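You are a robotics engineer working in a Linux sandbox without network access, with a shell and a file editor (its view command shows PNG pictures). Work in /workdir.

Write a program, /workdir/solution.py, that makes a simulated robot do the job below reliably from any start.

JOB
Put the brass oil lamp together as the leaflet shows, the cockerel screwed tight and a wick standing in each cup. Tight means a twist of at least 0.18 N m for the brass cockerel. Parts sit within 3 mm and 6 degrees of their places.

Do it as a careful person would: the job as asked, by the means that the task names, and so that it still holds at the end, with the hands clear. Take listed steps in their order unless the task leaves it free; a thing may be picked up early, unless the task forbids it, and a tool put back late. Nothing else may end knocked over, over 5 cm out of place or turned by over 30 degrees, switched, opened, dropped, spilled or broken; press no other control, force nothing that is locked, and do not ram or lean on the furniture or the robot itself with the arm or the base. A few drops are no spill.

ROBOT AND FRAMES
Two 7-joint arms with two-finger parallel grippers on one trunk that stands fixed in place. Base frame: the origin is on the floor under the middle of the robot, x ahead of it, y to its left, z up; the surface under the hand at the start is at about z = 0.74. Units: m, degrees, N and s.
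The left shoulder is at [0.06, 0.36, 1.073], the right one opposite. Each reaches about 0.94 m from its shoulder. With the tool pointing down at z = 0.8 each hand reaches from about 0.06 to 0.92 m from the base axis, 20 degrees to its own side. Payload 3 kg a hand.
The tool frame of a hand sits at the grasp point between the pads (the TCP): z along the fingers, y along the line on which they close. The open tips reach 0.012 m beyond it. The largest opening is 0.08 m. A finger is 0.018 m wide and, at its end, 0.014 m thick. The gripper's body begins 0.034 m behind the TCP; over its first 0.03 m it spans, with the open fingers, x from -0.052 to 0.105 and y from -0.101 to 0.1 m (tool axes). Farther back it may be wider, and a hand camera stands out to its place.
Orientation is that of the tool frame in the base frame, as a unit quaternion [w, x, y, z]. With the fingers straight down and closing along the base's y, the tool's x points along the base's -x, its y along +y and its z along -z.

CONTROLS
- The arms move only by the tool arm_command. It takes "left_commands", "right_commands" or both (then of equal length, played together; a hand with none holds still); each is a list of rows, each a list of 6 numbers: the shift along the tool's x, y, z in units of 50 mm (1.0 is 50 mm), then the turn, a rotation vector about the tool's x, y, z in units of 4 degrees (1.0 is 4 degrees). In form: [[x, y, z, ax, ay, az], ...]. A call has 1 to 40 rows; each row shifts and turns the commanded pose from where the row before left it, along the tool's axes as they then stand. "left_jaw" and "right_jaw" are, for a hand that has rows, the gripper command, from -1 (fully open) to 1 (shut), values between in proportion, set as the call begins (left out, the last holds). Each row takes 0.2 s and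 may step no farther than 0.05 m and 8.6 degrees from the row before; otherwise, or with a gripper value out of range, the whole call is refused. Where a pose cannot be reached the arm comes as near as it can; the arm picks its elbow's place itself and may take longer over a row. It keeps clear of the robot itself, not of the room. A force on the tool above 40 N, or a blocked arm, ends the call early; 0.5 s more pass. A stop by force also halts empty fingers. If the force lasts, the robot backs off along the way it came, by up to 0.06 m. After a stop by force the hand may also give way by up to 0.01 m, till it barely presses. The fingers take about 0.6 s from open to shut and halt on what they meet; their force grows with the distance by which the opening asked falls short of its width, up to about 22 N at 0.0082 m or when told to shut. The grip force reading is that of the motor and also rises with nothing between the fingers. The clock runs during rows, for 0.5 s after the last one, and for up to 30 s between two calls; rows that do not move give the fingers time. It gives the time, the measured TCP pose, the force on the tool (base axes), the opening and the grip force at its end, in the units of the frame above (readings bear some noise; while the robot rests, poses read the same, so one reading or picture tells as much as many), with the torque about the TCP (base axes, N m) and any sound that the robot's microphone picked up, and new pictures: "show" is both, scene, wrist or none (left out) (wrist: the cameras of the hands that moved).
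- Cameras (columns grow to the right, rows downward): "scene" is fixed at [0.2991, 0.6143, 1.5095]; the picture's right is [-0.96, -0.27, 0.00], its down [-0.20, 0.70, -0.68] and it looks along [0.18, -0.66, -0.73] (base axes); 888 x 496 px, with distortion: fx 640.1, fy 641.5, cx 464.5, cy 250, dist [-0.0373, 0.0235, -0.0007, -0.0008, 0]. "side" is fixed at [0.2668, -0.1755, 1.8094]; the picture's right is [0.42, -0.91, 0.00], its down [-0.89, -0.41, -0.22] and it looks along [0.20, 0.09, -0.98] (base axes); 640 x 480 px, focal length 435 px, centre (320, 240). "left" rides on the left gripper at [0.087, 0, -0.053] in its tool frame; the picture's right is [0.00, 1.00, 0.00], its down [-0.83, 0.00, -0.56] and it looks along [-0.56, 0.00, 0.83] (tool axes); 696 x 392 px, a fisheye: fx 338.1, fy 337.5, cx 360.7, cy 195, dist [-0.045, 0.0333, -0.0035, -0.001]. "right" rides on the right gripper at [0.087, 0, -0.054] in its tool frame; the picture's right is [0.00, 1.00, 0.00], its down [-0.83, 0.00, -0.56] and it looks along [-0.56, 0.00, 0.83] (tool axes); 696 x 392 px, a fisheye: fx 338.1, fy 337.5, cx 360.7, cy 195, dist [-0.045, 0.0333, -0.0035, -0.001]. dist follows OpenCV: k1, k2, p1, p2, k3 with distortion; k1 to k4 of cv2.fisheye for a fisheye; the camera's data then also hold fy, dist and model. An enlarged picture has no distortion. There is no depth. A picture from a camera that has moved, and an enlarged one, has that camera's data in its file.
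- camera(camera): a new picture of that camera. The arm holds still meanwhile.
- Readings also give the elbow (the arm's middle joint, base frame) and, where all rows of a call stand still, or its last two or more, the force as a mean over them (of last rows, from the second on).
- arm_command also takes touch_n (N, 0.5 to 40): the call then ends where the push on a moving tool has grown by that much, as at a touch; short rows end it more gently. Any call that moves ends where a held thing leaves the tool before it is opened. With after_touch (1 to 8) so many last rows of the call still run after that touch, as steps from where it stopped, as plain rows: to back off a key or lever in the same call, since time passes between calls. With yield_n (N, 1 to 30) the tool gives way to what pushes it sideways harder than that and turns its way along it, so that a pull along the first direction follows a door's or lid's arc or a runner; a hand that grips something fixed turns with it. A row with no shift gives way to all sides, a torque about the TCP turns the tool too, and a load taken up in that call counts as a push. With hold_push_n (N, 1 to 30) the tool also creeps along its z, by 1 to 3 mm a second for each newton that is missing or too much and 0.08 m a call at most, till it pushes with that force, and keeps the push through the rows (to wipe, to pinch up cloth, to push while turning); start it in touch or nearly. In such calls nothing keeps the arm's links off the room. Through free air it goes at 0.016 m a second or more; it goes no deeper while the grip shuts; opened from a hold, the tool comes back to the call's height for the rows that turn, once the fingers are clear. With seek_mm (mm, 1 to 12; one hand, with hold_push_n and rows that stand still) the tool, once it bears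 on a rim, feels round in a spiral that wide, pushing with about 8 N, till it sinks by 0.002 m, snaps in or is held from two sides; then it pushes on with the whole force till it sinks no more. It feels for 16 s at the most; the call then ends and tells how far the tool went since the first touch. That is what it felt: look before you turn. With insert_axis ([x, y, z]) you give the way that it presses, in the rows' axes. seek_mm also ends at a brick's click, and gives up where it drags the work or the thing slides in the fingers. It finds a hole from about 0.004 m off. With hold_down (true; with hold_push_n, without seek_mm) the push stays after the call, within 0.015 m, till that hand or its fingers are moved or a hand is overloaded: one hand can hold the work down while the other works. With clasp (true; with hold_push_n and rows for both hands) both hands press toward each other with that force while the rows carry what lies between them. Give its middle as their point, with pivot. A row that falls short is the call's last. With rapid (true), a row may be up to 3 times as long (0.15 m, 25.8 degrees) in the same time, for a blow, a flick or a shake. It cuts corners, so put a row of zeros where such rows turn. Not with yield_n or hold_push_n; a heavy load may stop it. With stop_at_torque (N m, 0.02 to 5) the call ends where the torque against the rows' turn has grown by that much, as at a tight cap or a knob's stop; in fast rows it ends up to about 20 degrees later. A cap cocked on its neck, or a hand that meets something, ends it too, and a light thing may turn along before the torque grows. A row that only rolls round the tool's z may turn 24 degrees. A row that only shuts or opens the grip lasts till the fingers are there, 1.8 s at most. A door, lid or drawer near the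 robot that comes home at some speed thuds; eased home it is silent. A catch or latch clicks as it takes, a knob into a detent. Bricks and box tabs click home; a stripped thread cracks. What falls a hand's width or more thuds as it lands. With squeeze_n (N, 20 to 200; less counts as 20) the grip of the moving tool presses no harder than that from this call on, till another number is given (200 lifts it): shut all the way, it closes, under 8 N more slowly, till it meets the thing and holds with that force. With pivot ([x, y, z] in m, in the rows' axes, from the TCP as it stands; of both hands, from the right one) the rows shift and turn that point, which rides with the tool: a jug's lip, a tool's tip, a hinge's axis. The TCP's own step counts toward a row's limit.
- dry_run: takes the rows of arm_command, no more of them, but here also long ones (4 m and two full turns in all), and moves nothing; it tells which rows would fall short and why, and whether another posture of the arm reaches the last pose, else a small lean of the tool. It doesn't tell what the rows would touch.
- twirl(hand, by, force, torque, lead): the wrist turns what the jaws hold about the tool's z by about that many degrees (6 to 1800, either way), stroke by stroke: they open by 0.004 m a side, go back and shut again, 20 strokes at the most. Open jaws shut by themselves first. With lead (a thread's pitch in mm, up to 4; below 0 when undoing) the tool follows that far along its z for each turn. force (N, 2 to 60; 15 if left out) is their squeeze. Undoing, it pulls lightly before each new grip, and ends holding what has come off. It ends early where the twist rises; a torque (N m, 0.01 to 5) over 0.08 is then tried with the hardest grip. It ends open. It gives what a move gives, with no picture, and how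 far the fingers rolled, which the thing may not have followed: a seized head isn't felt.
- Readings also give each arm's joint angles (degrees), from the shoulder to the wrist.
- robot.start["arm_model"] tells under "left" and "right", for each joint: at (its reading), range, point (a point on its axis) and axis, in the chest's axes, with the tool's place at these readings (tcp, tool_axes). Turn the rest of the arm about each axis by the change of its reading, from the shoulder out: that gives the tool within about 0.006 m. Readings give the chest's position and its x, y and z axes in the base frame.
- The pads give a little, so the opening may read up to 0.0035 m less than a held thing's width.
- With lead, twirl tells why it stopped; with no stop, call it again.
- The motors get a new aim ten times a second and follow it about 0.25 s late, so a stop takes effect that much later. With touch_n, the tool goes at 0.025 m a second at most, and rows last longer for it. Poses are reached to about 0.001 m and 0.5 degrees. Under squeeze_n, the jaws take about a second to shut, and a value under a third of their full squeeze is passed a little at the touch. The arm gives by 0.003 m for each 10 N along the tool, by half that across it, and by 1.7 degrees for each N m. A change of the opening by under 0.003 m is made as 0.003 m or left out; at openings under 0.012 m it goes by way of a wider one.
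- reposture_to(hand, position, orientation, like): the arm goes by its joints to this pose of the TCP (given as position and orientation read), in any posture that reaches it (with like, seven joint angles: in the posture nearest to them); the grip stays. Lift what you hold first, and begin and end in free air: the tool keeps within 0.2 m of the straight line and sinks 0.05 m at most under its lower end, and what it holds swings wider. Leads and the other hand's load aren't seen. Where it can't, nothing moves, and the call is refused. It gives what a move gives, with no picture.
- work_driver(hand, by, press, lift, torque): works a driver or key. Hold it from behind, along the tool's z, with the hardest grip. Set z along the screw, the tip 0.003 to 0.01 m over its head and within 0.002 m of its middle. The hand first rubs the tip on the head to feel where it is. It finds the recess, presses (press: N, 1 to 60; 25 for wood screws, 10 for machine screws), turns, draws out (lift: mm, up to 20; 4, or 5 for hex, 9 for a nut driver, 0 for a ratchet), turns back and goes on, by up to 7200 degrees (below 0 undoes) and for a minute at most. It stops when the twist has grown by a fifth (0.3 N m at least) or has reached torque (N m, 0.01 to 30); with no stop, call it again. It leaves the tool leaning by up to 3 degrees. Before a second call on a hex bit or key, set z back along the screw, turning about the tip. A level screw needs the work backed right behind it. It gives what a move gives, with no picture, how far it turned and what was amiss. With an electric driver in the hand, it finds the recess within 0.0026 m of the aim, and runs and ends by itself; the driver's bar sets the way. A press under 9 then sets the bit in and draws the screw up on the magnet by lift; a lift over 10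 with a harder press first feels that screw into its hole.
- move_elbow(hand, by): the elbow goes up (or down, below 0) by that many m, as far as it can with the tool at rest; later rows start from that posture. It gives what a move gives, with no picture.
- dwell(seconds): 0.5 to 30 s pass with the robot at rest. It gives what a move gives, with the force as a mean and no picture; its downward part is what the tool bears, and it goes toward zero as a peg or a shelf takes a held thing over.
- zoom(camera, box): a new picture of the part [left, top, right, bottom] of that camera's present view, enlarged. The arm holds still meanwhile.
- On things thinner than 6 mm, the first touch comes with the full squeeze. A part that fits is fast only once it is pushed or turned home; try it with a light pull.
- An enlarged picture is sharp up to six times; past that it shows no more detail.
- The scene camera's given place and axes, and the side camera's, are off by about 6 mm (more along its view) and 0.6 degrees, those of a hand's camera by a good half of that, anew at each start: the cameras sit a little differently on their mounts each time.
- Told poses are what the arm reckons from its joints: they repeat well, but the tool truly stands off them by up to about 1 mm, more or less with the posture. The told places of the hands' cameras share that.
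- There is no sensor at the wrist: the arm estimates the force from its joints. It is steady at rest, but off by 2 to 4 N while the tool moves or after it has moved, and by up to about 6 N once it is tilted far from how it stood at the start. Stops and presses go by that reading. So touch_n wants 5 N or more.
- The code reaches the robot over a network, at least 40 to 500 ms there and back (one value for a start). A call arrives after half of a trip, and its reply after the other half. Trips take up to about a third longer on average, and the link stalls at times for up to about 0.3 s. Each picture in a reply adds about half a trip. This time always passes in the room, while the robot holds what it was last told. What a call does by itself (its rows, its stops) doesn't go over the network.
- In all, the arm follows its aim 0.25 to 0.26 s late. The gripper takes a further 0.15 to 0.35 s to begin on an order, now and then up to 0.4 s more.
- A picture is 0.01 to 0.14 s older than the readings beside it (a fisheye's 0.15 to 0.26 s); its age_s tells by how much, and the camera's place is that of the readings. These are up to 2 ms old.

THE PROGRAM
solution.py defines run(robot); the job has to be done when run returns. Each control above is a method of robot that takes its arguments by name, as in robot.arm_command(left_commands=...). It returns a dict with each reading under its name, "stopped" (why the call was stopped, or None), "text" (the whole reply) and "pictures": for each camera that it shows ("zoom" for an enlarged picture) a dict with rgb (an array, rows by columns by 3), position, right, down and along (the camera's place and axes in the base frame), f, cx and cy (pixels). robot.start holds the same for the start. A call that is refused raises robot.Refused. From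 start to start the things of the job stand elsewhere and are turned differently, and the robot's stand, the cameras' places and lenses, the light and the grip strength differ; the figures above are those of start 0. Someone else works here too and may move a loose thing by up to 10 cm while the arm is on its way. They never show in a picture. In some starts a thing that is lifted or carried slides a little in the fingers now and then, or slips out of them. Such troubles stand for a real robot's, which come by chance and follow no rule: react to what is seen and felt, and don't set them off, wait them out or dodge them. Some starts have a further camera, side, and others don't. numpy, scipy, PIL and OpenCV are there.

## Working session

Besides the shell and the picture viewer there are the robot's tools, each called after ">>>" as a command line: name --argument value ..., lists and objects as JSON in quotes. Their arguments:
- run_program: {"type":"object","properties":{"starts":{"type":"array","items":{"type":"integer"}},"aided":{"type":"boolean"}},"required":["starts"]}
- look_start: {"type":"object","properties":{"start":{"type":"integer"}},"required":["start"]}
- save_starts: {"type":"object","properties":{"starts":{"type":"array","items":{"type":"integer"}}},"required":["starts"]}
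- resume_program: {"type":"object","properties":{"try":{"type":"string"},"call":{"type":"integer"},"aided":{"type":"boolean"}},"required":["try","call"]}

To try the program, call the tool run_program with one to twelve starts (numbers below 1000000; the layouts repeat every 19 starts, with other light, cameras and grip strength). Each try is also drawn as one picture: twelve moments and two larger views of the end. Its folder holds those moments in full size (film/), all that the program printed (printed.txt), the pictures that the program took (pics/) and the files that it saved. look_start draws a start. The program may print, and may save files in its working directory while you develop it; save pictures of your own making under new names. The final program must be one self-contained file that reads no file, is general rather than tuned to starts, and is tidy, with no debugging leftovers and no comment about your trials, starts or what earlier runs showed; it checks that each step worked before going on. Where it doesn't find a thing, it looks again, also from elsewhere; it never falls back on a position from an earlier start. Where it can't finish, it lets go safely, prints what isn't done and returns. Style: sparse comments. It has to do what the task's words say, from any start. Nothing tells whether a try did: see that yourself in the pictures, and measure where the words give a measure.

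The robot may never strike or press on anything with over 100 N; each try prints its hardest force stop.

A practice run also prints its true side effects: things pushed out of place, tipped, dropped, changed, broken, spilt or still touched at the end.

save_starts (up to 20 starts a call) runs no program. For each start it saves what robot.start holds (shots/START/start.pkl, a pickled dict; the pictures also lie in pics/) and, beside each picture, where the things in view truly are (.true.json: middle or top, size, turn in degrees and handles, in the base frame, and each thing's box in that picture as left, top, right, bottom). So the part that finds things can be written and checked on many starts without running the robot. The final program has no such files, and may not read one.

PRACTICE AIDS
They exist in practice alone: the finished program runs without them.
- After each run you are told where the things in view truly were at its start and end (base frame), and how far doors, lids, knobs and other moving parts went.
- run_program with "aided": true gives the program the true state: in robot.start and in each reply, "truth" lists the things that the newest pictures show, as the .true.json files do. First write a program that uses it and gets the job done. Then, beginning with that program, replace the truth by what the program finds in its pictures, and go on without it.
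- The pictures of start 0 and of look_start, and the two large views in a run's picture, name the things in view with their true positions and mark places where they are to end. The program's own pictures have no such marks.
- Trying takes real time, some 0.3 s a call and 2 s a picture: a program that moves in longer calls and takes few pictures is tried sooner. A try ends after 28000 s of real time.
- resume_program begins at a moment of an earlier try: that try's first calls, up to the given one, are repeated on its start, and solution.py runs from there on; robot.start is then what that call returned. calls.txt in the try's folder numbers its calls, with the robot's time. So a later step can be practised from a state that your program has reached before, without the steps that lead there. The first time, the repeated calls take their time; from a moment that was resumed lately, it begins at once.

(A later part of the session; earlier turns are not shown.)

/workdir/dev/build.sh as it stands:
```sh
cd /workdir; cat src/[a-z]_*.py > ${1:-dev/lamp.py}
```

>>> run_program --starts '[114,115,116,117,118,122,130,131]' --aided true

```text
start 114: the program ran to its end; ended at 1188 s after 718 calls; force stops 0; side effects: none; picture: runs/033_start114/film.png
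truly, at the start (base frame, m): lamp foot middle [0.524, -0.005, 0.831], turned 175.0 degrees; bulbous stem middle [0.392, 0.044, 0.768], turned 140.0 degrees; five-armed crown middle [0.599, 0.192, 0.751], turned 74.0 degrees; ribbed stem middle [0.366, -0.02, 0.761], turned 21.0 degrees; oil cup middle [0.659, -0.188, 0.751], turned 59.0 degrees; cotton wick middle [0.626, -0.089, 0.757], turned -165.0 degrees; oil cup middle [0.349, -0.237, 0.751], turned 101.0 degrees; cotton wick middle [0.427, -0.231, 0.757], turned 33.0 degrees; oil cup middle [0.358, -0.107, 0.751], turned 69.0 degrees; cotton wick middle [0.544, -0.3, 0.757], turned 96.0 degrees; oil cup middle [0.574, -0.167, 0.751], turned 7.0 degrees; cotton wick middle [0.463, -0.113, 0.757], turned -157.0 degrees; oil cup middle [0.53, -0.242, 0.751], turned 3.0 degrees; cotton wick middle [0.588, -0.243, 0.757], turned 151.0 degrees; brass cockerel middle [0.305, 0.11, 0.774], turned -74.0 degrees; biscuit middle [0.459, -0.439, 0.756], turned -90.0 degrees
truly, at the end (base frame, m): lamp foot middle [0.522, -0.004, 0.831], turned 174.0 degrees; bulbous stem middle [0.522, -0.004, 0.818], turned 139.0 degrees; five-armed crown middle [0.517, 0.0, 0.857], turned 55.0 degrees; ribbed stem middle [0.522, -0.003, 0.889], turned -39.0 degrees; oil cup middle [0.588, -0.003, 0.856], turned 152.0 degrees; cotton wick middle [0.471, -0.044, 0.873], turned 100.0 degrees; oil cup middle [0.542, 0.059, 0.856], turned 114.0 degrees; cotton wick middle [0.588, -0.003, 0.873], turned -55.0 degrees; oil cup middle [0.468, 0.033, 0.856], turned 74.0 degrees; cotton wick middle [0.468, 0.033, 0.873], turned 121.0 degrees; oil cup middle [0.47, -0.043, 0.856], turned -46.0 degrees; cotton wick middle [0.545, -0.067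, 0.873], turned 138.0 degrees; oil cup middle [0.545, -0.067, 0.856], turned -26.0 degrees; cotton wick middle [0.542, 0.06, 0.873], turned 61.0 degrees; brass cockerel middle [0.522, -0.003, 0.944], turned -49.0 degrees; oil cake middle [0.418, -0.511, 0.762], turned -90.0 degrees
Setback: dev drop topple.
Setback: dev drop topple.
DONE 718 calls 1187.8 s

start 115: the program ran to its end; ended at 1077 s after 594 calls; force stops 0; side effects: none; picture: runs/033_start115/film.png
truly, at the start (base frame, m): lamp foot middle [0.568, 0.043, 0.831], turned 91.0 degrees; bulbous stem middle [0.445, 0.176, 0.768], turned 83.0 degrees; five-armed crown middle [0.615, 0.241, 0.751], turned -103.0 degrees; ribbed stem middle [0.431, 0.113, 0.761], turned -114.0 degrees; oil cup middle [0.407, -0.239, 0.751], turned -71.0 degrees; cotton wick middle [0.407, -0.119, 0.757], turned 57.0 degrees; oil cup middle [0.411, -0.048, 0.751], turned -82.0 degrees; cotton wick middle [0.386, 0.006, 0.757], turned -5.0 degrees; oil cup middle [0.694, -0.263, 0.751], turned 13.0 degrees; cotton wick middle [0.677, -0.079, 0.757], turned 78.0 degrees; oil cup middle [0.541, -0.176, 0.751], turned -23.0 degrees; cotton wick middle [0.664, 0.002, 0.757], turned 11.0 degrees; oil cup middle [0.641, -0.182, 0.751], turned 149.0 degrees; cotton wick middle [0.61, -0.25, 0.757], turned 101.0 degrees; brass cockerel middle [0.343, 0.233, 0.774], turned -19.0 degrees; biscuit middle [0.509, -0.389, 0.756], turned -90.0 degrees
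truly, at the end (base frame, m): lamp foot middle [0.569, 0.042, 0.831], turned 90.0 degrees; bulbous stem middle [0.569, 0.042, 0.818], turned 80.0 degrees; five-armed crown middle [0.575, 0.043, 0.857], turned -78.0 degrees; ribbed stem middle [0.569, 0.041, 0.889], turned -115.0 degrees; oil cup middle [0.634, 0.055, 0.856], turned -133.0 degrees; cotton wick middle [0.635, 0.056, 0.873], turned 84.0 degrees; oil cup middle [0.509, 0.068, 0.856], turned -61.0 degrees; cotton wick middle [0.524, -0.006, 0.873], turned 80.0 degrees; oil cup middle [0.603, -0.016, 0.856], turned -167.0 degrees; cotton wick middle [0.509, 0.068, 0.873], turned 23.0 degrees; oil cup middle [0.577, 0.107, 0.856], turned -119.0 degrees; cotton wick middle [0.603, -0.016, 0.873], turned -137.0 degrees; oil cup middle [0.525, -0.007, 0.856], turned 152.0 degrees; cotton wick middle [0.577, 0.108, 0.873], turned 51.0 degrees; brass cockerel middle [0.569, 0.042, 0.944], turned -77.0 degrees; red box left front ear middle [0.407, -0.563, 0.741], turned to -0.0 degrees (shut 90.0, open 0.0)
truly, parts that move: red box left front ear turns from 90 (shut) to 0 (open) degrees: -0 at the start, -0 to -0 on the way, -0 at the end
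Setback: stopped in row 2 (right hand): the held thing left the tool; the commanded pose is now the measured one.
Setback: dev drop topple.
DONE 594 calls 1076.8 s

start 116: the program ran to its end; ended at 930 s after 628 calls; force stops 0; side effects: none; picture: runs/033_start116/film.png
truly, at the start (base frame, m): lamp foot middle [0.678, 0.056, 0.831], turned -35.0 degrees; bulbous stem middle [0.493, 0.037, 0.768], turned 99.0 degrees; five-armed crown middle [0.716, 0.294, 0.751], turned -89.0 degrees; ribbed stem middle [0.396, 0.022, 0.761], turned 63.0 degrees; oil cup middle [0.411, 0.195, 0.751], turned -113.0 degrees; cotton wick middle [0.734, -0.204, 0.757], turned -163.0 degrees; oil cup middle [0.62, -0.261, 0.751], turned -56.0 degrees; cotton wick middle [0.772, -0.203, 0.757], turned -85.0 degrees; oil cup middle [0.391, -0.143, 0.751], turned 143.0 degrees; cotton wick middle [0.455, -0.215, 0.757], turned -146.0 degrees; oil cup middle [0.415, -0.066, 0.751], turned -135.0 degrees; cotton wick middle [0.639, -0.187, 0.757], turned 87.0 degrees; oil cup middle [0.592, -0.129, 0.751], turned -80.0 degrees; cotton wick middle [0.782, -0.279, 0.757], turned -103.0 degrees; brass cockerel middle [0.476, 0.115, 0.774], turned -145.0 degrees; biscuit middle [0.559, -0.389, 0.756], turned -90.0 degrees
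truly, at the end (base frame, m): lamp foot middle [0.677, 0.057, 0.831], turned -35.0 degrees; bulbous stem middle [0.677, 0.056, 0.818], turned 104.0 degrees; five-armed crown middle [0.682, 0.054, 0.857], turned -125.0 degrees; ribbed stem middle [0.677, 0.058, 0.889], turned 84.0 degrees; oil cup middle [0.612, 0.056, 0.856], turned -23.0 degrees; cotton wick middle [0.73, 0.095, 0.873], turned -115.0 degrees; oil cup middle [0.731, 0.02, 0.856], turned 118.0 degrees; cotton wick middle [0.612, 0.057, 0.873], turned -98.0 degrees; oil cup middle [0.73, 0.096, 0.856], turned 104.0 degrees; cotton wick middle [0.657, 0.12, 0.873], turned -113.0 degrees; oil cup middle [0.657, -0.005, 0.856], turned -155.0 degrees; cotton wick middle [0.656, -0.005, 0.873], turned 115.0 degrees; oil cup middle [0.656, 0.119, 0.856], turned -121.0 degrees; cotton wick middle [0.731, 0.021, 0.873], turned 100.0 degrees; brass cockerel middle [0.677, 0.057, 0.944], turned -45.0 degrees; red box left front ear middle [0.457, -0.563, 0.741], turned to -0.0 degrees (shut 90.0, open 0.0)
truly, parts that move: red box left front ear turns from 90 (shut) to 0 (open) degrees: -0 at the start, -0 to -0 on the way, -0 at the end
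Setback: dev drop topple.
Setback: dev drop topple.
DONE 628 calls 930.4 s

start 117: the program ran to its end; ended at 1055 s after 655 calls; force stops 0; side effects: none; picture: runs/033_start117/film.png
truly, at the start (base frame, m): lamp foot middle [0.438, -0.034, 0.831], turned -5.0 degrees; bulbous stem middle [0.49, -0.22, 0.768], turned -86.0 degrees; five-armed crown middle [0.629, 0.169, 0.751], turned -102.0 degrees; ribbed stem middle [0.356, 0.14, 0.761], turned 49.0 degrees; oil cup middle [0.696, 0.015, 0.751], turned 160.0 degrees; cotton wick middle [0.407, -0.311, 0.757], turned 163.0 degrees; oil cup middle [0.593, -0.244, 0.751], turned 84.0 degrees; cotton wick middle [0.554, -0.005, 0.757], turned 28.0 degrees; oil cup middle [0.628, -0.038, 0.751], turned 92.0 degrees; cotton wick middle [0.678, -0.132, 0.757], turned 148.0 degrees; oil cup middle [0.561, -0.129, 0.751], turned -144.0 degrees; cotton wick middle [0.512, -0.292, 0.757], turned 5.0 degrees; oil cup middle [0.35, -0.165, 0.751], turned 57.0 degrees; cotton wick middle [0.655, -0.233, 0.757], turned -28.0 degrees; brass cockerel middle [0.435, 0.161, 0.774], turned -164.0 degrees; biscuit middle [0.509, -0.439, 0.756], turned -90.0 degrees
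truly, at the end (base frame, m): lamp foot middle [0.437, -0.035, 0.831], turned -6.0 degrees; bulbous stem middle [0.437, -0.035, 0.818], turned -72.0 degrees; five-armed crown middle [0.443, -0.035, 0.857], turned -91.0 degrees; ribbed stem middle [0.437, -0.035, 0.889], turned 78.0 degrees; oil cup middle [0.458, 0.027, 0.856], turned 111.0 degrees; cotton wick middle [0.457, 0.027, 0.873], turned 114.0 degrees; oil cup middle [0.382, -0.073, 0.856], turned 118.0 degrees; cotton wick middle [0.384, 0.006, 0.873], turned 140.0 degrees; oil cup middle [0.384, 0.006, 0.856], turned -156.0 degrees; cotton wick middle [0.457, -0.096, 0.873], turned -150.0 degrees; oil cup middle [0.502, -0.036, 0.856], turned -84.0 degrees; cotton wick middle [0.502, -0.036, 0.873], turned -169.0 degrees; oil cup middle [0.457, -0.098, 0.856], turned 42.0 degrees; cotton wick middle [0.382, -0.073, 0.873], turned 96.0 degrees; brass cockerel middle [0.437, -0.034, 0.944], turned -66.0 degrees; red box left front ear middle [0.407, -0.613, 0.741], turned to -0.0 degrees (shut 90.0, open 0.0)
truly, parts that move: red box left front ear turns from 90 (shut) to 0 (open) degrees: -0 at the start, -0 to -0 on the way, -0 at the end
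Setback: dev drop topple.
Setback: dev drop topple.
DONE 655 calls 1055.2 s

start 118: the program ran to its end; ended at 1100 s after 704 calls; force stops 0; side effects: none; picture: runs/033_start118/film.png
truly, at the start (base frame, m): lamp foot middle [0.709, 0.117, 0.831], turned 174.0 degrees; bulbous stem middle [0.48, 0.38, 0.768], turned -83.0 degrees; five-armed crown middle [0.718, 0.354, 0.751], turned 8.0 degrees; ribbed stem middle [0.407, 0.144, 0.761], turned -157.0 degrees; oil cup middle [0.545, -0.077, 0.751], turned 88.0 degrees; cotton wick middle [0.584, 0.021, 0.757], turned -129.0 degrees; oil cup middle [0.413, -0.171, 0.751], turned 7.0 degrees; cotton wick middle [0.52, 0.01, 0.757], turned 89.0 degrees; oil cup middle [0.552, 0.11, 0.751], turned -5.0 degrees; cotton wick middle [0.453, -0.026, 0.757], turned -18.0 degrees; oil cup middle [0.471, 0.074, 0.751], turned 153.0 degrees; cotton wick middle [0.706, -0.1, 0.757], turned 2.0 degrees; oil cup middle [0.628, -0.113, 0.751], turned 164.0 degrees; cotton wick middle [0.697, -0.054, 0.757], turned -29.0 degrees; brass cockerel middle [0.5, 0.258, 0.774], turned 37.0 degrees; fudge middle [0.641, -0.289, 0.758], turned -6.0 degrees
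truly, at the end (base frame, m): lamp foot middle [0.71, 0.117, 0.831], turned 174.0 degrees; bulbous stem middle [0.71, 0.117, 0.818], turned -103.0 degrees; five-armed crown middle [0.709, 0.123, 0.857], turned 5.0 degrees; ribbed stem middle [0.71, 0.116, 0.889], turned -148.0 degrees; oil cup middle [0.645, 0.132, 0.856], turned -119.0 degrees; cotton wick middle [0.703, 0.183, 0.873], turned 161.0 degrees; oil cup middle [0.771, 0.142, 0.856], turned -33.0 degrees; cotton wick middle [0.753, 0.067, 0.873], turned 121.0 degrees; oil cup middle [0.704, 0.182, 0.856], turned -50.0 degrees; cotton wick middle [0.77, 0.142, 0.873], turned -38.0 degrees; oil cup middle [0.676, 0.059, 0.856], turned 108.0 degrees; cotton wick middle [0.677, 0.059, 0.873], turned 5.0 degrees; oil cup middle [0.753, 0.068, 0.856], turned -95.0 degrees; cotton wick middle [0.645, 0.131, 0.873], turned -86.0 degrees; brass cockerel middle [0.709, 0.117, 0.944], turned -27.0 degrees; red box inner wall middle [0.401, -0.57, 0.741], turned to 0.0 degrees (shut 90.0, open 0.0)
truly, parts that move: red box left front ear turns from 90 (shut) to 0 (open) degrees: -0 at the start, -0 to -0 on the way, -0 at the end; red box inner wall turns from 90 (shut) to 0 (open) degrees: 0 at the start, 0 to 0 on the way, 0 at the end
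Setback: dev drop topple.
Setback: stopped in row 10 (left hand): the held thing left the tool; the commanded pose is now the measured one.
Setback: the wick has moved.
Setback: stopped in row 2 (left hand): the held thing left the tool; the commanded pose is now the measured one.
DONE 704 calls 1099.9 s

start 122: the program ran to its end; ended at 796 s after 511 calls; force stops 0; side effects: none; picture: runs/033_start122/film.png
truly, at the start (base frame, m): lamp foot middle [0.682, -0.021, 0.831], turned 6.0 degrees; bulbous stem middle [0.476, 0.209, 0.768], turned 32.0 degrees; five-armed crown middle [0.668, 0.198, 0.751], turned 34.0 degrees; ribbed stem middle [0.461, -0.054, 0.761], turned -97.0 degrees; oil cup middle [0.532, -0.093, 0.751], turned 60.0 degrees; cotton wick middle [0.631, -0.125, 0.757], turned -83.0 degrees; oil cup middle [0.631, -0.185, 0.751], turned 110.0 degrees; cotton wick middle [0.707, -0.319, 0.757], turned -7.0 degrees; oil cup middle [0.431, 0.1, 0.751], turned -153.0 degrees; cotton wick middle [0.554, -0.34, 0.757], turned 177.0 degrees; oil cup middle [0.546, -0.014, 0.751], turned 174.0 degrees; cotton wick middle [0.687, -0.14, 0.757], turned 76.0 degrees; oil cup middle [0.784, -0.222, 0.751], turned -168.0 degrees; cotton wick middle [0.398, -0.314, 0.757], turned 42.0 degrees; brass cockerel middle [0.414, 0.322, 0.774], turned 18.0 degrees; biscuit middle [0.559, -0.439, 0.756], turned -90.0 degrees
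truly, at the end (base frame, m): lamp foot middle [0.682, -0.021, 0.831], turned 6.0 degrees; bulbous stem middle [0.682, -0.021, 0.818], turned 23.0 degrees; five-armed crown middle [0.68, -0.014, 0.857], turned 18.0 degrees; ribbed stem middle [0.682, -0.021, 0.889], turned -91.0 degrees; oil cup middle [0.735, -0.059, 0.856], turned 129.0 degrees; cotton wick middle [0.617, -0.021, 0.873], turned -129.0 degrees; oil cup middle [0.617, -0.021, 0.856], turned 64.0 degrees; cotton wick middle [0.661, 0.042, 0.873], turned 27.0 degrees; oil cup middle [0.735, 0.018, 0.856], turned 169.0 degrees; cotton wick middle [0.735, -0.059, 0.873], turned -9.0 degrees; oil cup middle [0.661, 0.041, 0.856], turned 149.0 degrees; cotton wick middle [0.663, -0.083, 0.873], turned 74.0 degrees; oil cup middle [0.663, -0.083, 0.856], turned -126.0 degrees; cotton wick middle [0.735, 0.02, 0.873], turned 33.0 degrees; brass cockerel middle [0.682, -0.02, 0.944], turned -58.0 degrees; red box left front ear middle [0.457, -0.613, 0.741], turned to -0.0 degrees (shut 90.0, open 0.0)
truly, parts that move: red box left front ear turns from 90 (shut) to 0 (open) degrees: -0 at the start, -0 to -0 on the way, -0 at the end
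Setback: dev drop topple.
Setback: dev drop topple.
DONE 511 calls 795.7 s

start 130: the program ran to its end; ended at 807 s after 477 calls; force stops 0; side effects: none; picture: runs/033_start130/film.png
truly, at the start (base frame, m): lamp foot middle [0.506, 0.011, 0.831], turned 177.0 degrees; bulbous stem middle [0.385, 0.158, 0.768], turned -117.0 degrees; five-armed crown middle [0.666, 0.244, 0.751], turned 97.0 degrees; ribbed stem middle [0.357, 0.052, 0.761], turned -13.0 degrees; oil cup middle [0.459, -0.269, 0.751], turned -158.0 degrees; cotton wick middle [0.36, -0.099, 0.757], turned 177.0 degrees; oil cup middle [0.389, -0.017, 0.751], turned -157.0 degrees; cotton wick middle [0.338, -0.304, 0.757], turned -4.0 degrees; oil cup middle [0.389, -0.171, 0.751], turned 108.0 degrees; cotton wick middle [0.627, -0.306, 0.757], turned -24.0 degrees; oil cup middle [0.365, -0.247, 0.751], turned -58.0 degrees; cotton wick middle [0.665, 0.021, 0.757], turned 49.0 degrees; oil cup middle [0.574, -0.198, 0.751], turned 145.0 degrees; cotton wick middle [0.565, -0.266, 0.757], turned -155.0 degrees; brass cockerel middle [0.383, 0.247, 0.774], turned 39.0 degrees; biscuit middle [0.509, -0.439, 0.756], turned -90.0 degrees
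truly, at the end (base frame, m): lamp foot middle [0.506, 0.01, 0.831], turned 177.0 degrees; bulbous stem middle [0.506, 0.011, 0.818], turned -127.0 degrees; five-armed crown middle [0.501, 0.014, 0.857], turned 53.0 degrees; ribbed stem middle [0.506, 0.011, 0.889], turned -58.0 degrees; oil cup middle [0.527, 0.072, 0.856], turned -147.0 degrees; cotton wick middle [0.525, -0.053, 0.873], turned 134.0 degrees; oil cup middle [0.453, 0.05, 0.856], turned -178.0 degrees; cotton wick middle [0.451, -0.027, 0.873], turned 75.0 degrees; oil cup middle [0.526, -0.053, 0.856], turned 64.0 degrees; cotton wick middle [0.451, 0.05, 0.873], turned 44.0 degrees; oil cup middle [0.572, 0.009, 0.856], turned -149.0 degrees; cotton wick middle [0.528, 0.073, 0.873], turned 74.0 degrees; oil cup middle [0.452, -0.027, 0.856], turned 120.0 degrees; cotton wick middle [0.571, 0.009, 0.873], turned 52.0 degrees; brass cockerel middle [0.507, 0.01, 0.944], turned 114.0 degrees; red box left front ear middle [0.407, -0.613, 0.741], turned to -0.0 degrees (shut 90.0, open 0.0)
truly, parts that move: red box left front ear turns from 90 (shut) to 0 (open) degrees: -0 at the start, -0 to -0 on the way, -0 at the end
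Setback: dev drop topple.
DONE 477 calls 807.4 s

start 131: the program ran to its end; ended at 1324 s after 702 calls; force stops 0; side effects: none; picture: runs/033_start131/film.png
truly, at the start (base frame, m): lamp foot middle [0.58, -0.07, 0.831], turned 176.0 degrees; bulbous stem middle [0.481, 0.055, 0.768], turned 142.0 degrees; five-armed crown middle [0.66, 0.131, 0.751], turned -10.0 degrees; ribbed stem middle [0.52, 0.247, 0.761], turned 20.0 degrees; oil cup middle [0.762, -0.155, 0.751], turned -90.0 degrees; cotton wick middle [0.462, -0.161, 0.757], turned -42.0 degrees; oil cup middle [0.426, -0.326, 0.751], turned 5.0 degrees; cotton wick middle [0.711, -0.072, 0.757], turned -23.0 degrees; oil cup middle [0.45, -0.048, 0.751], turned 34.0 degrees; cotton wick middle [0.397, -0.228, 0.757], turned -64.0 degrees; oil cup middle [0.54, -0.366, 0.751], turned -53.0 degrees; cotton wick middle [0.546, -0.178, 0.757], turned -152.0 degrees; oil cup middle [0.623, -0.328, 0.751], turned -144.0 degrees; cotton wick middle [0.69, -0.146, 0.757], turned 52.0 degrees; brass cockerel middle [0.496, 0.19, 0.774], turned -150.0 degrees; biscuit middle [0.559, -0.489, 0.756], turned -90.0 degrees
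truly, at the end (base frame, m): lamp foot middle [0.57, -0.06, 0.831], turned 175.0 degrees; bulbous stem middle [0.571, -0.06, 0.818], turned 127.0 degrees; five-armed crown middle [0.573, -0.055, 0.857], turned -30.0 degrees; ribbed stem middle [0.571, -0.06, 0.889], turned 4.0 degrees; oil cup middle [0.577, -0.125, 0.856], turned 111.0 degrees; cotton wick middle [0.509, -0.088, 0.873], turned -34.0 degrees; oil cup middle [0.526, -0.011, 0.856], turned 64.0 degrees; cotton wick middle [0.578, -0.127, 0.873], turned -10.0 degrees; oil cup middle [0.604, -0.002, 0.856], turned -56.0 degrees; cotton wick middle [0.605, -0.002, 0.873], turned -63.0 degrees; oil cup middle [0.634, -0.074, 0.856], turned 161.0 degrees; cotton wick middle [0.526, -0.012, 0.873], turned 150.0 degrees; oil cup middle [0.51, -0.086, 0.856], turned -75.0 degrees; cotton wick middle [0.634, -0.073, 0.873], turned 97.0 degrees; brass cockerel middle [0.57, -0.059, 0.944], turned -54.0 degrees; oil cake middle [0.518, -0.561, 0.762], turned -90.0 degrees
Setback: the cup does not go down.
Setback: stopped in row 2 (right hand): the held thing left the tool; the commanded pose is now the measured one.
Setback: dev drop topple.
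DONE 702 calls 1323.3 s
```

```bash
cd /workdir; cp dev/final_032.py solution.py; for s in 114 115 116 117 118 122 130 131; do echo == $s; awk '/TOPPLED/{f=1} f' runs/033_start$s/log.txt | grep -E "TOPPLED|SETBACK|empty_cup|lies_in_cup -> .* True|centre_wick|BUG|TRUTH new cotton.*tilt [1-9][0-9]|LEANT|dry " | grep -v "dev drop" | cut -c1-130; grep -B2 TOPPLED runs/033_start$s/log.txt | grep TRUTH | cut -c1-100; done
```

```text
== 114
[328 596s] TOPPLED 10
[356 633s]    lies_in_cup -> 10 True 1.0s
[367 646s]    dry left hand would fall short: row 5, 6, 7 (row 5: the arm would meet the other arm; short by 0.004 m and 1.0 degre
[369 646s]    dry left hand would fall short: row 6, 7 (row 6: the arm would meet the other arm; short by 0.212 m and 0.0 degrees;
[371 646s]    dry left hand would fall short: row 5, 6, 7 (row 5: the arm would meet the other arm; short by 0.017 m and 4.0 degre
[373 646s]    dry left hand would fall short: row 5, 6, 7 (row 5: the arm would meet the other arm; short by 0.03 m and 7.0 degree
[375 646s]    dry left hand would fall short: row 6, 7, 8 (row 6: the arm would meet the other arm; short by 0.022 m and 5.0 degre
[377 646s] empty_cup 10 left (0.588 -0.001 0.864 y-178 t-29) -> (0.351 0.104 0.794 y-120 t76)
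[392 684s]    TRUTH new cotton wick [0.319, 0.077, 0.746] tilt 108 [0.731, 0.762]
[513 865s]    TRUTH new cotton wick [0.348, 0.014, 0.843] tilt 22 [0.824, 0.863]
[554 925s]    TRUTH new cotton wick [0.527, -0.067, 0.873] tilt 46 [0.853, 0.893]
[554 925s] TOPPLED 14
[579 956s]    lies_in_cup -> 14 True 1.2s
[581 956s]    dry right hand would fall short: row 3, 4, 5 (row 3: the arm would meet the other arm; short by 0.042 m and 10.0 deg
[583 956s]    dry right hand would fall short: row 3, 4, 5 (row 3: the arm would meet the other arm; short by 0.029 m and 8.0 degr
[585 956s]    dry right hand would fall short: row 3, 4, 5 (row 3: the arm would meet the other arm; short by 0.045 m and 11.0 deg
[587 956s]    dry right hand would fall short: row 3, 4, 5 (row 3: the arm would meet the other arm; short by 0.06 m and 16.0 degr
[589 956s]    dry right hand would fall short: row 3, 4, 5 (row 3: the arm would meet the other arm; short by 0.032 m and 7.0 degr
[591 956s]    dry right hand would fall short: row 3, 4, 5 (row 3: the arm would meet the other arm; short by 0.008 m and 2.0 degr
[593 956s]    dry right hand would fall short: row 3, 4, 5 (row 3: the arm would meet the other arm; short by 0.063 m and 14.0 deg
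[595 956s] empty_cup 14 right (0.544 -0.066 0.864 y-251 t-29) -> (0.321 -0.074 0.794 y-240 t76)
[600 971s]    TRUTH new cotton wick [0.528, -0.064, 0.871] tilt 62 [0.853, 0.888]
[610 994s]    TRUTH new cotton wick [0.31, -0.068, 0.749] tilt 90 [0.738, 0.76]
[647 1059s]    dry left hand would fall short: row 3, 4, 5, 6, 7, 8 (row 3: joint 5, 6 at its end (1 is at the shoulder); short by
[328 596s]    TRUTH new cotton wick [0.595, 0.014, 0.87] tilt 67 [0.854, 0.886]
[554 925s]    TRUTH new cotton wick [0.527, -0.067, 0.873] tilt 46 [0.853, 0.893]
== 115
[498 929s] TOPPLED 14
== 116
[349 568s] TOPPLED 13
[390 608s]    lies_in_cup -> 13 True 1.0s
[395 618s] empty_cup 13 right (0.657 -0.005 0.864 y73 t-29) -> (0.441 0.016 0.794 y-240 t76)
[412 650s]    TRUTH new cotton wick [0.426, 0.021, 0.749] tilt 90 [0.738, 0.76]
[479 737s] TOPPLED 13
[514 780s] centre_wick right 13 (0.657 -0.005 0.889 y87 t-30)
[349 568s]    TRUTH new cotton wick [0.645, 0.007, 0.869] tilt 69 [0.853, 0.886]
== 117
[357 592s] TOPPLED 14
[390 624s]    lies_in_cup -> 14 True 1.2s
[392 624s] empty_cup 14 right (0.455 -0.098 0.864 y-253 t-29) -> (0.432 0.180 0.794 y-180 t76)
[407 662s]    TRUTH new cotton wick [0.424, 0.172, 0.746] tilt 108 [0.731, 0.762]
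[502 803s] TOPPLED 10
[537 860s] centre_wick left 10 (0.502 -0.036 0.890 y-166 t-30)
[570 926s]    TRUTH new cotton wick [0.395, 0.208, 0.746] tilt 108 [0.731, 0.762]
[603 981s]    TRUTH new cotton wick [0.487, 0.161, 0.843] tilt 24 [0.823, 0.863]
[357 592s]    TRUTH new cotton wick [0.438, -0.098, 0.872] tilt 55 [0.853, 0.891]
== 118
[323 557s] TOPPLED 11
[351 586s]    lies_in_cup -> 11 True 1.3s
[359 586s] empty_cup 11 left (0.705 0.183 0.864 y-85 t-29) -> (0.437 -0.013 0.794 y-135 t76)
[364 599s]    TRUTH new cotton wick [0.688, 0.178, 0.869] tilt 73 [0.853, 0.885]
[372 620s] SETBACK stopped in row 10 (left hand): the held thing left the tool; the commanded pose is now the measured one
[379 628s]    TRUTH new cotton wick [0.409, 0.0, 0.749] tilt 90 [0.738, 0.76]
[467 751s] SETBACK the wick has moved
[523 851s] SETBACK stopped in row 2 (left hand): the held thing left the tool; the commanded pose is now the measured one
[557 900s]    lies_in_cup -> 10 True 0.9s
[562 900s]    dry left hand would fall short: row 8, 9 (row 8: joint 5 at its end (1 is at the shoulder); short by 0.185 m and 0.0
[564 900s] empty_cup 10 left (0.771 0.143 0.864 y-112 t-29) -> (0.522 -0.095 0.794 y-165 t76)
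[609 975s] centre_wick right 13 (0.676 0.060 0.889 y59 t-30)
[323 557s]    TRUTH new cotton wick [0.687, 0.176, 0.87] tilt 67 [0.853, 0.887]
== 122
[332 574s] TOPPLED 12
[379 626s] centre_wick left 12 (0.616 -0.020 0.889 y-15 t-30)
[457 730s] TOPPLED 11
== 130
[361 654s] TOPPLED 10
[393 689s] centre_wick left 10 (0.573 0.008 0.889 y-181 t-30)
== 131
[541 1038s] TOPPLED 13
[567 1076s]    lies_in_cup -> 13 True 1.2s
[569 1076s] empty_cup 13 right (0.577 -0.126 0.864 y-264 t-29) -> (0.434 0.099 0.794 y-210 t76)
[584 1112s]    TRUTH new cotton wick [0.372, 0.089, 0.749] tilt 90 [0.738, 0.76]
[541 1038s]    TRUTH new cotton wick [0.56, -0.121, 0.87] tilt 64 [0.851, 0.889]
```

```bash
cd /workdir; awk -F'[][ ]' '$2>=359 && $2<=402' runs/033_start118/log.txt | cut -c1-210; echo; awk -F'[][ ]' '$2>=520 && $2<=585' runs/033_start118/log.txt | grep -v "fit " | cut -c1-200; echo; grep -B8 -A3 "does not go down" runs/033_start131/log.txt | cut -c1-200; grep -h END runs/033*/log.txt | cut -d'|' -f3
```

```text
[359 586s] empty_cup 11 left (0.705 0.183 0.864 y-85 t-29) -> (0.437 -0.013 0.794 y-135 t76)
[362 598s]    fit cup s=0.76 d(-1.1 -0.5) turn -0.0 err(0.6 0.3 0.0) tilt0 0.1s
[364 599s]    TRUTH new cotton wick [0.688, 0.178, 0.869] tilt 73 [0.853, 0.885]
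[364 599s]    still_there -> cup s=0.75 d(0.1 -0.1 -0.6) 0.1s
[366 603s]    grasp -> gap 0.0429 off(0.8 0.1 0.1) grip 27.2 0.1s
[372 620s]    arm left {} [0.6114, 0.1463, 1.0696] F [1.9, -1.1, 1.2] Mz -0.09 gap 0.0 the held thing left the tool; the comman [('heard', 'thud')] 
[372 620s] SETBACK stopped in row 10 (left hand): the held thing left the tool; the commanded pose is now the measured one
[379 628s]    TRUTH new oil cup [0.586, 0.248, 0.751] tilt 0 [0.74, 0.762]
[379 628s]    TRUTH new cotton wick [0.409, 0.0, 0.749] tilt 90 [0.738, 0.76]
[392 644s]    elbow left [0.2682, 0.3311, 1.3229] 
[394 645s]    fit lamp s=0.67 d(4.1 1.8) turn -0.0 err(0.1 -0.4 0.0) tilt0 1.3s
[397 656s]    elbow right [-0.026, -0.3592, 1.3881] 
[399 657s]    fit wick s=0.27 d(-0.5 -1.3) turn 0.0 err(-7.0 -8.7 2.0) tilt90 0.1s
[399 657s]    fit wick/108 s=0.67 d(6.8 5.9) turn 42.1 err(0.2 -1.5 2.0) tilt90 1.4s
[399 657s]    fit wick/90 s=0.85 d(5.7 6.7) turn 48.0 err(-0.8 -0.7 2.0) tilt90 1.4s
[399 657s]    close_look -> wick r0.02 from 0.73/0 (0.402,-0.007) 0.85/90 err(-0.8 -0.7 2.0) tilt90 2.9s
[399 657s]    find_loose -> missing [] wic:1.07(0.582,0.019) wic:1.06(0.697,-0.056) wic:1.04(0.519,0.008) wic:1.02(0.705,-0.102) cup:0.92(0.585,0.248) wic/90:0.85(0.408,-0.001) 3.1s
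[399 657s]    best_way -> 1.13 0.1s
[402 664s] take cup left ease 1.13 (0.585 0.248 0.759 y-45 t-18) -> place 6 (0.704 0.182 0.864 y-85 t-18)

[520 846s]    lower -> off(0.4 -0.5 0.2) F [-0.1, -1.2, -1.5] gap 0.0046 0.0s
[523 851s]    arm left {} [0.6648, 0.0324, 0.9308] F [0.8, -0.9, -0.8] Mz 0.05 gap 0.0116 the held thing left the tool; the comman  
[523 851s] SETBACK stopped in row 2 (left hand): the held thing left the tool; the commanded pose is now the measured one
[524 852s]    opened left Mz 0.05 -> 0.11 F [0.9, -0.9, -0.9]
[544 876s]    elbow left [0.2432, 0.2631, 1.3259] 
[549 887s]    elbow right [0.0119, -0.383, 1.3951] 
[551 888s]    close_look -> wick r0.02 from 0.87/90 (0.408,-0.001) 0.85/90 err(-0.7 -0.9 2.0) tilt90 1.5s
[554 899s]    elbow left [0.276, 0.32, 1.3149] 
[556 900s]    examine -> 10 None 0.1s
[557 900s]    lies_in_cup -> 10 True 0.9s
[558 900s]    examine -> 13 3.1 0.1s
[559 900s]    examine -> 14 None 0.1s
[560 900s]    lies_in_cup -> 14 False 1.3s
[560 900s]    find_loose -> missing [] wic:1.04(0.596,-0.023) wic/90:0.85(0.408,-0.001) 4.2s
[562 900s]    dry left hand would fall short: row 8, 9 (row 8: joint 5 at its end (1 is at the shoulder); short by 0.185 m and 0.0 degrees; another posture of the arm reaches the last pose)
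[564 900s] empty_cup 10 left (0.771 0.143 0.864 y-112 t-29) -> (0.522 -0.095 0.794 y-165 t76)
[566 910s]    elbow left [0.3259, 0.3692, 1.263] 
[570 913s]    still_there -> cup s=0.86 d(-0.9 0.4 0.3) 0.1s
[572 917s]    grasp -> gap 0.0429 off(0.7 -0.0 0.1) grip 27.1 0.1s
[580 936s]    load cup True took d(-0.3 0.6 -0.5) sw 0.0 err(1.1 0.7 1.6) tilt0 | s=0.82 d(-0.3 0.6 -0.5) sw 0.0 | s=0.87 d(-1.0 0.7 -0.1) sw 0.2
[583 940s]    arm left {'touch_n': 7} [0.7713, 0.1426, 0.8642] F [2.0, -1.1, 2.4] Mz -0.06 gap 0.0426 the force on the tool changed by as much  
[583 940s]    lower -> off(0.7 0.6 0.2) F [2.0, -1.1, 2.4] gap 0.0426 0.0s

[334 706s]    fit cup s=0.89 d(-1.8 0.7) turn 0.0 err(-1.1 -0.7 0.0) tilt0 0.1s
[334 706s]    close_look -> cup r0.012 from 0.91/0 (0.541,-0.367) 0.89/0 err(-1.1 -0.7 0.0) tilt0 0.1s
[336 708s]    still_there -> cup s=0.81 d(-0.1 0.6 1.0) 0.1s
[338 713s]    grasp -> gap 0.0429 off(-0.1 -0.0 -0.4) grip 39.7 0.1s
[341 724s]    elbow right [0.3531, -0.3661, 1.217] 
[343 726s]    load cup True took d(0.2 -0.3 0.6) sw 0.0 err(2.9 -1.4 1.5) tilt0 | s=0.77 d(0.2 -0.3 0.6) sw 0.0 | s=0.77 d(0.5 -0.3 0.2) sw 0.5
[344 726s]    fit crown s=0.53 d(1.1 1.8) turn -0.0 err(0.7 -0.5 0.0) tilt0 0.1s
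[346 730s]    arm right {'touch_n': 7} [0.6341, -0.0746, 0.8721] F [0.2, -0.3, -0.1] Mz -0.14 gap 0.0429 the force on the tool changed by as much  
[347 732s] SETBACK the cup does not go down
[356 746s]    load cup True took d(-1.7 -0.0 1.1) sw 3.8 err(1.6 -0.9 0.6) tilt4 | s=0.38 d(0.4 -0.1 0.8) sw 0.0 | s=0.85 d(-1.7 -0.0 1.1) sw 3.8
[358 751s]    lower -> off(-0.2 -0.3 -0.2) F [-0.5, -0.6, 0.0] gap 0.0429 0.0s
[360 754s]    stand -> [0.422 0.03 ] 0.2s
 wicks d1.4 z0.856 t0, d0.0 z0.856 t0, d0.0 z0.856 t0, d0.0 z0.856 t0, d1.0 z0.856 t0,
 wicks d1.4 z0.856 t0, d1.4 z0.856 t0, d0.0 z0.856 t0, d0.0 z0.856 t0, d1.0 z0.856 t0,
 wicks d1.0 z0.856 t0, d1.0 z0.856 t0, d1.4 z0.856 t0, d1.0 z0.856 t0, d1.0 z0.856 t0,
 wicks d1.0 z0.856 t0, d0.0 z0.856 t0, d2.0 z0.856 t0, d0.0 z0.856 t0, d0.0 z0.856 t0,
 wicks d1.4 z0.856 t0, d1.0 z0.856 t0, d1.0 z0.856 t0, d1.0 z0.856 t0, d1.0 z0.856 t0,
 wicks d0.0 z0.856 t0, d1.0 z0.856 t0, d0.0 z0.856 t0, d0.0 z0.856 t0, d2.0 z0.856 t0,
 wicks d1.0 z0.856 t0, d1.0 z0.856 t0, d2.0 z0.856 t0, d1.4 z0.856 t0, d1.0 z0.856 t0,
 wicks d2.2 z0.856 t0, d2.2 z0.856 t0, d1.0 z0.856 t0, d1.0 z0.856 t0, d1.0 z0.856 t0,
```

```bash
cd /workdir; md5sum solution.py dev/final_032.py; ls src dev | head -100; sh dev/build.sh solution.py; cp solution.py dev/final_034.py; md5sum solution.py; wc solution.py; python3 dev/lint.py | tail -20
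```

```text
385d98f6c1191bde659e42833d98287c  solution.py
385d98f6c1191bde659e42833d98287c  dev/final_032.py
dev:
a.jpg
armlog.py
b.jpg
base.py
bend.py
build.sh
cal.py
cb2.py
closebench.py
collect.py
data.py
dbg.py
depth.py
ed.py
edge.py
edge2.py
edge3.py
edge4.py
empty.py
exp_elbow.py
final_024.py
final_032.py
fk.py
hm.py
hough.py
incup.py
lab.py
lab2.py
lab3.py
lab4.py
lab5.py
lamp.py
lamp_old.py
lay.png
lay.py
lint.py
loadray.py
m_left0.jpg
m_left1.jpg
m_left2.jpg
m_right0.jpg
m_right1.jpg
m_right2.jpg
m_scene0.jpg
m_scene1.jpg
m_scene2.jpg
m_side0.jpg
m_side1.jpg
m_side2.jpg
mk.sh
mkdrop.sh
mkworld.py
mm.txt
mock.py
mockfall.py
mockmove.py
mont.py
mounts.pkl
moves.py
pics.py
pour.py
res139.py
resurvey.py
right.py
rooms.py
rooms2.py
sheet.py
show.py
sight.pkl
sinktest.py
solution_011.py
src_011
src_013
src_014
src_016pre
src_018
src_021
src_027pre
src_030pre
src_031pre
src_032
t1.py
t10.py
t11.py
t12.py
t13.py
t139.py
t139b.py
t14.py
t15.py
t2.py
t3.py
t4.py
t5.py
t6.py
t7.py
t8.py
t9.py
21ce1f4a082797a86be9e9986d20116d  solution.py
  2116  12269 105009 solution.py
once: ['numpy']
undefined: {'touch'}
ignore {'mask'}
long: []
```

```bash
cd /workdir; diff dev/final_032.py solution.py; cd dev; (time OMP_NUM_THREADS=1 timeout 500 python3 mock.py) 2>&1 | tail -30
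```

```text
972c972,973
<         self.pose, self.fitted, self.off_centre = pose, {FOOT}, set()
---
>         self.pose, self.fitted = pose, {FOOT}
>         self.off_centre, self.toppled = set(), set()  # places of wicks that are to be set right
1147a1149
> TOPPLED_WICK = placed(SHAPES["wick"], frame(0.009 * UP, y=82) @ frame(-0.007 * UP))
1302c1304,1311
<                     self.judge(place, self.examine(hand, place))
---
>                     if not self.judge(place, self.examine(hand, place)) and self.lies_in_cup(hand, place):
>                         lamp.fitted.add(place)
>                         lamp.toppled.add(place)
> 
>     def lies_in_cup(self, hand, place):
>         wick, screens = self.lamp.part(place), self.lamp.shape() + self.arms.in_the_way(hand)
>         return wick.kind == "wick" and standing(self.zoom_place(hand, place), TOPPLED_WICK, wick.pose, 0.01, screens,
>                                                 range(0, 360, 20))[1] > PLAINLY_SEEN
1423,1424c1432,1433
<         lamp.fitted.discard(place)
<         lamp.off_centre.discard(place)
---
>         for places in (lamp.fitted, lamp.off_centre, lamp.toppled):
>             places.discard(place)
1495c1504
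<         arms, hand, part = self.arms, way.hand, way.source.part
---
>         hand, part = way.hand, way.source.part
1500d1508
<         arms.loads[hand] = Part(part.kind, inv(arms.tool(hand)) @ part.pose @ part.rest)
1502,1503c1510
<         arms.go(hand, *approach(tool)[::-1])
<         self.check_grip(hand)
---
>         self.lift(hand, part, tool)
1505a1513,1517
>     def lift(self, hand, part, tool):
>         self.arms.loads[hand] = Part(part.kind, inv(self.arms.tool(hand)) @ part.pose @ part.rest)
>         self.arms.go(hand, *approach(tool)[::-1])
>         self.check_grip(hand)
> 
1603a1616,1632
>     def empty_cup(self, place, way, level):
>         """Takes the cup of a toppled wick off the lamp, tips it out low over the table and puts it back."""
>         arms, bench, hand, source = self.arms, self.bench, way.hand, way.source
>         arms.travel(hand, approach(way.take)[0], source.opening)
>         if not bench.fit_bearer(hand, bench.zoom_place(hand, place), place):
>             raise Setback("the cup is not as it was seen")
>         cup = bench.lamp.part(source.place)
>         take = shifted(way.take, (cup.pose - source.part.pose)[:3, 3])
>         for emptied in (place, source.place):
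>             bench.judge(emptied, None)
>         self.grasp(hand, cup, take)
>         self.lift(hand, cup, take)
>         arms.travel(hand, approach(level)[0])
>         arms.go(hand, level, way.leave)
>         arms.go(hand, level, approach(level)[0])
>         self.fit(hand, source, way.take)
> 
1728a1758
> POURING = 105
1815a1846,1848
>     def passable(self, way):
>         return self.within_reach(way.hand, way.source, way.take) and self.within_reach(way.hand, way.goal, way.leave)
> 
1818c1851
<         if not all(self.within_reach(way.hand, *end) for end in ((way.source, way.take), (way.goal, way.leave))):
---
>         if not self.passable(way):
1979a2013,2032
>     def way_to_pour(self, place):
>         """A way from the lamp to a spot over which the cup of that place can be tipped, and the pose before that."""
>         planner, lamp = self.planner, self.bench.lamp
>         source, tipped = station_on(lamp, bearer(place), planner.room), frame(y=POURING)
>         spots = [spot for spot in self.free_spots(source.part, lamp) if planner.room.table_share(spot, 0.12) > 0.9]
>         for grip, spot in itertools.product(FITTING_GRIPS["cup"][::-1], spots[:25]):
>             goal = self.resting(source.part, spot, shifted(tipped, (0.012 - lowest(tipped @ grip)) * UP))
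>             way = planner.way(source, goal, [grip])
>             poses = [way.leave @ frame(y=turn) for turn in np.linspace(-POURING, 0, 4)] if way else []
>             if way and all(planner.ease(way.hand, goal, pose, FAIR_EASE) for pose in poses):
>                 return way, poses[0]
>         planner.barred.clear()
>         raise Setback("there is no room to empty the cup")
> 
>     def pour_out(self, place):
>         way, level = self.way_to_pour(place)
>         if self.passable(way):
>             self.tried, self.surveyed, self.setbacks = (way.hand, way.leave), False, self.setbacks + 1
>             self.handler.empty_cup(place, way, level)
> 
2020a2074,2075
>         elif lamp.toppled:
>             self.pour_out(min(lamp.toppled))
0 ok 15s @[ 0.52 -0.01] bul crl ril cor cur.9 cur.9 cur.9 cul.9 cul.9 wir wil wil wil.9 wir.6
1 ok 18s @[0.56 0.04] bul [wicr0.5] crl ril cor cur.9 cul.9 cul.9 cul.9 cur.7 wil wil.9 wir.9 wir.9 [wicr1.0] wil.9
2 ok 6s @[0.68 0.06] bul crl ril col cul.9 cul.9 cur.9 cul.7 cur.5 wil wir wir wil [wicr0.5] wir
3 ok 13s @[ 0.43 -0.03] bul crl ril col cur.9 cur.9 cur.9 cul.7 cul.6 wil wir wil.6 wir.6 wir.6
4 ok 7s @[0.71 0.11] bul crl ril col cur.9 cul.9 cul.9 cul.5 cur.5 wil wil wir wir wil.8
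5 ok 10s @[0.56 0.09] bur.8 crl ril cor.9 cur.9 cur.9 cul.9 cul.9 cul.6 wir wil wil wir wil
6 ok 23s @[0.57 0.03] <foot [0.56 0.04]>[0.57 0.03]> bul [wicl0.6] [wicr1.0] crl ril cor cul.9 cur.9 cul.9 cul.9 cur.9 wir wil wir wil.9 wir.9
7 ok 31s @[0.66 0.06] <foot [ 0.66 -0.01]>[0.66 0.06]> bul [cupr1.0] crl ril col cur.9 cul.9 cur.9 cur.7 [cupl0.5] cul.7 wil wil wir wir wil
8 ok 10s @[ 0.67 -0.03] bul crl ril col cur.9 cur.9 cul.9 cur.7 cul.7 wir wil wir.9 wir.7 wil.3
9 ok 9s @[0.66 0.03] <foot [0.76 0.02]>[0.66 0.03]> bul crl ril col cul.9 cur.9 cul.9 cul.9 cur.7 wil wir wil wir wir.9
10 ok 27s @[0.6  0.03] <foot [0.63 0.02]>[0.6  0.03]> bul [cupr0.2] crl ril col cul.9 cur.9 cul.9 cul.9 cur.5 wil wil wir wir.6 wil.5
11 ok 12s @[0.64 0.13] bul [cupr0.6] [cocl0.6] crl ril col.3 cur.9 cul.9 cur.9 cul.9 cul.9 wil wil wir wir wil
12 ok 13s @[ 0.57 -0.02] bul crl ril col cur.9 cur.9 cul.9 cur.9 cul.6 wir wir wir wir.6 wir.5
13 ok 61s @[0.63 0.03] <foot [ 0.62 -0.05]>[0.63 0.03]> bul [cupr0.3] crl ril col cul.9 cul.9 cul.9 cur.9 cur.9 wil wil wir wir.9 wir.5
14 ok 14s @[0.56 0.18] bur [cocl1.0] crl ril col cur.9 cul.9 cul.9 cur.9 cul.9 wil wir wir wil wir
15 ok 11s @[0.6  0.15] bul crl.2 [ribl1.0] ril col cur.9 cul.9 cul.9 cur.9 cul.9 wil wir wir wir [wicr0.3] wil
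16 ok 14s @[0.5  0.01] bul crl ril cor cur.9 cul.9 cul.9 cul.9 cur.9 wir wil wil wil wir.6
17 ok 19s @[ 0.58 -0.08] bul [cupr0.3] crl rir col cur.9 cul.9 cul.9 cur.9 cur.4 wir wil wir wil wir.5
18 ok 13s @[0.64 0.06] bul crl ril col cur.9 cur.9 cur.9 cul.9 cul.9 wil wil wir wir wil

real	2m50.184s
user	5m16.207s
sys	0m5.782s
```

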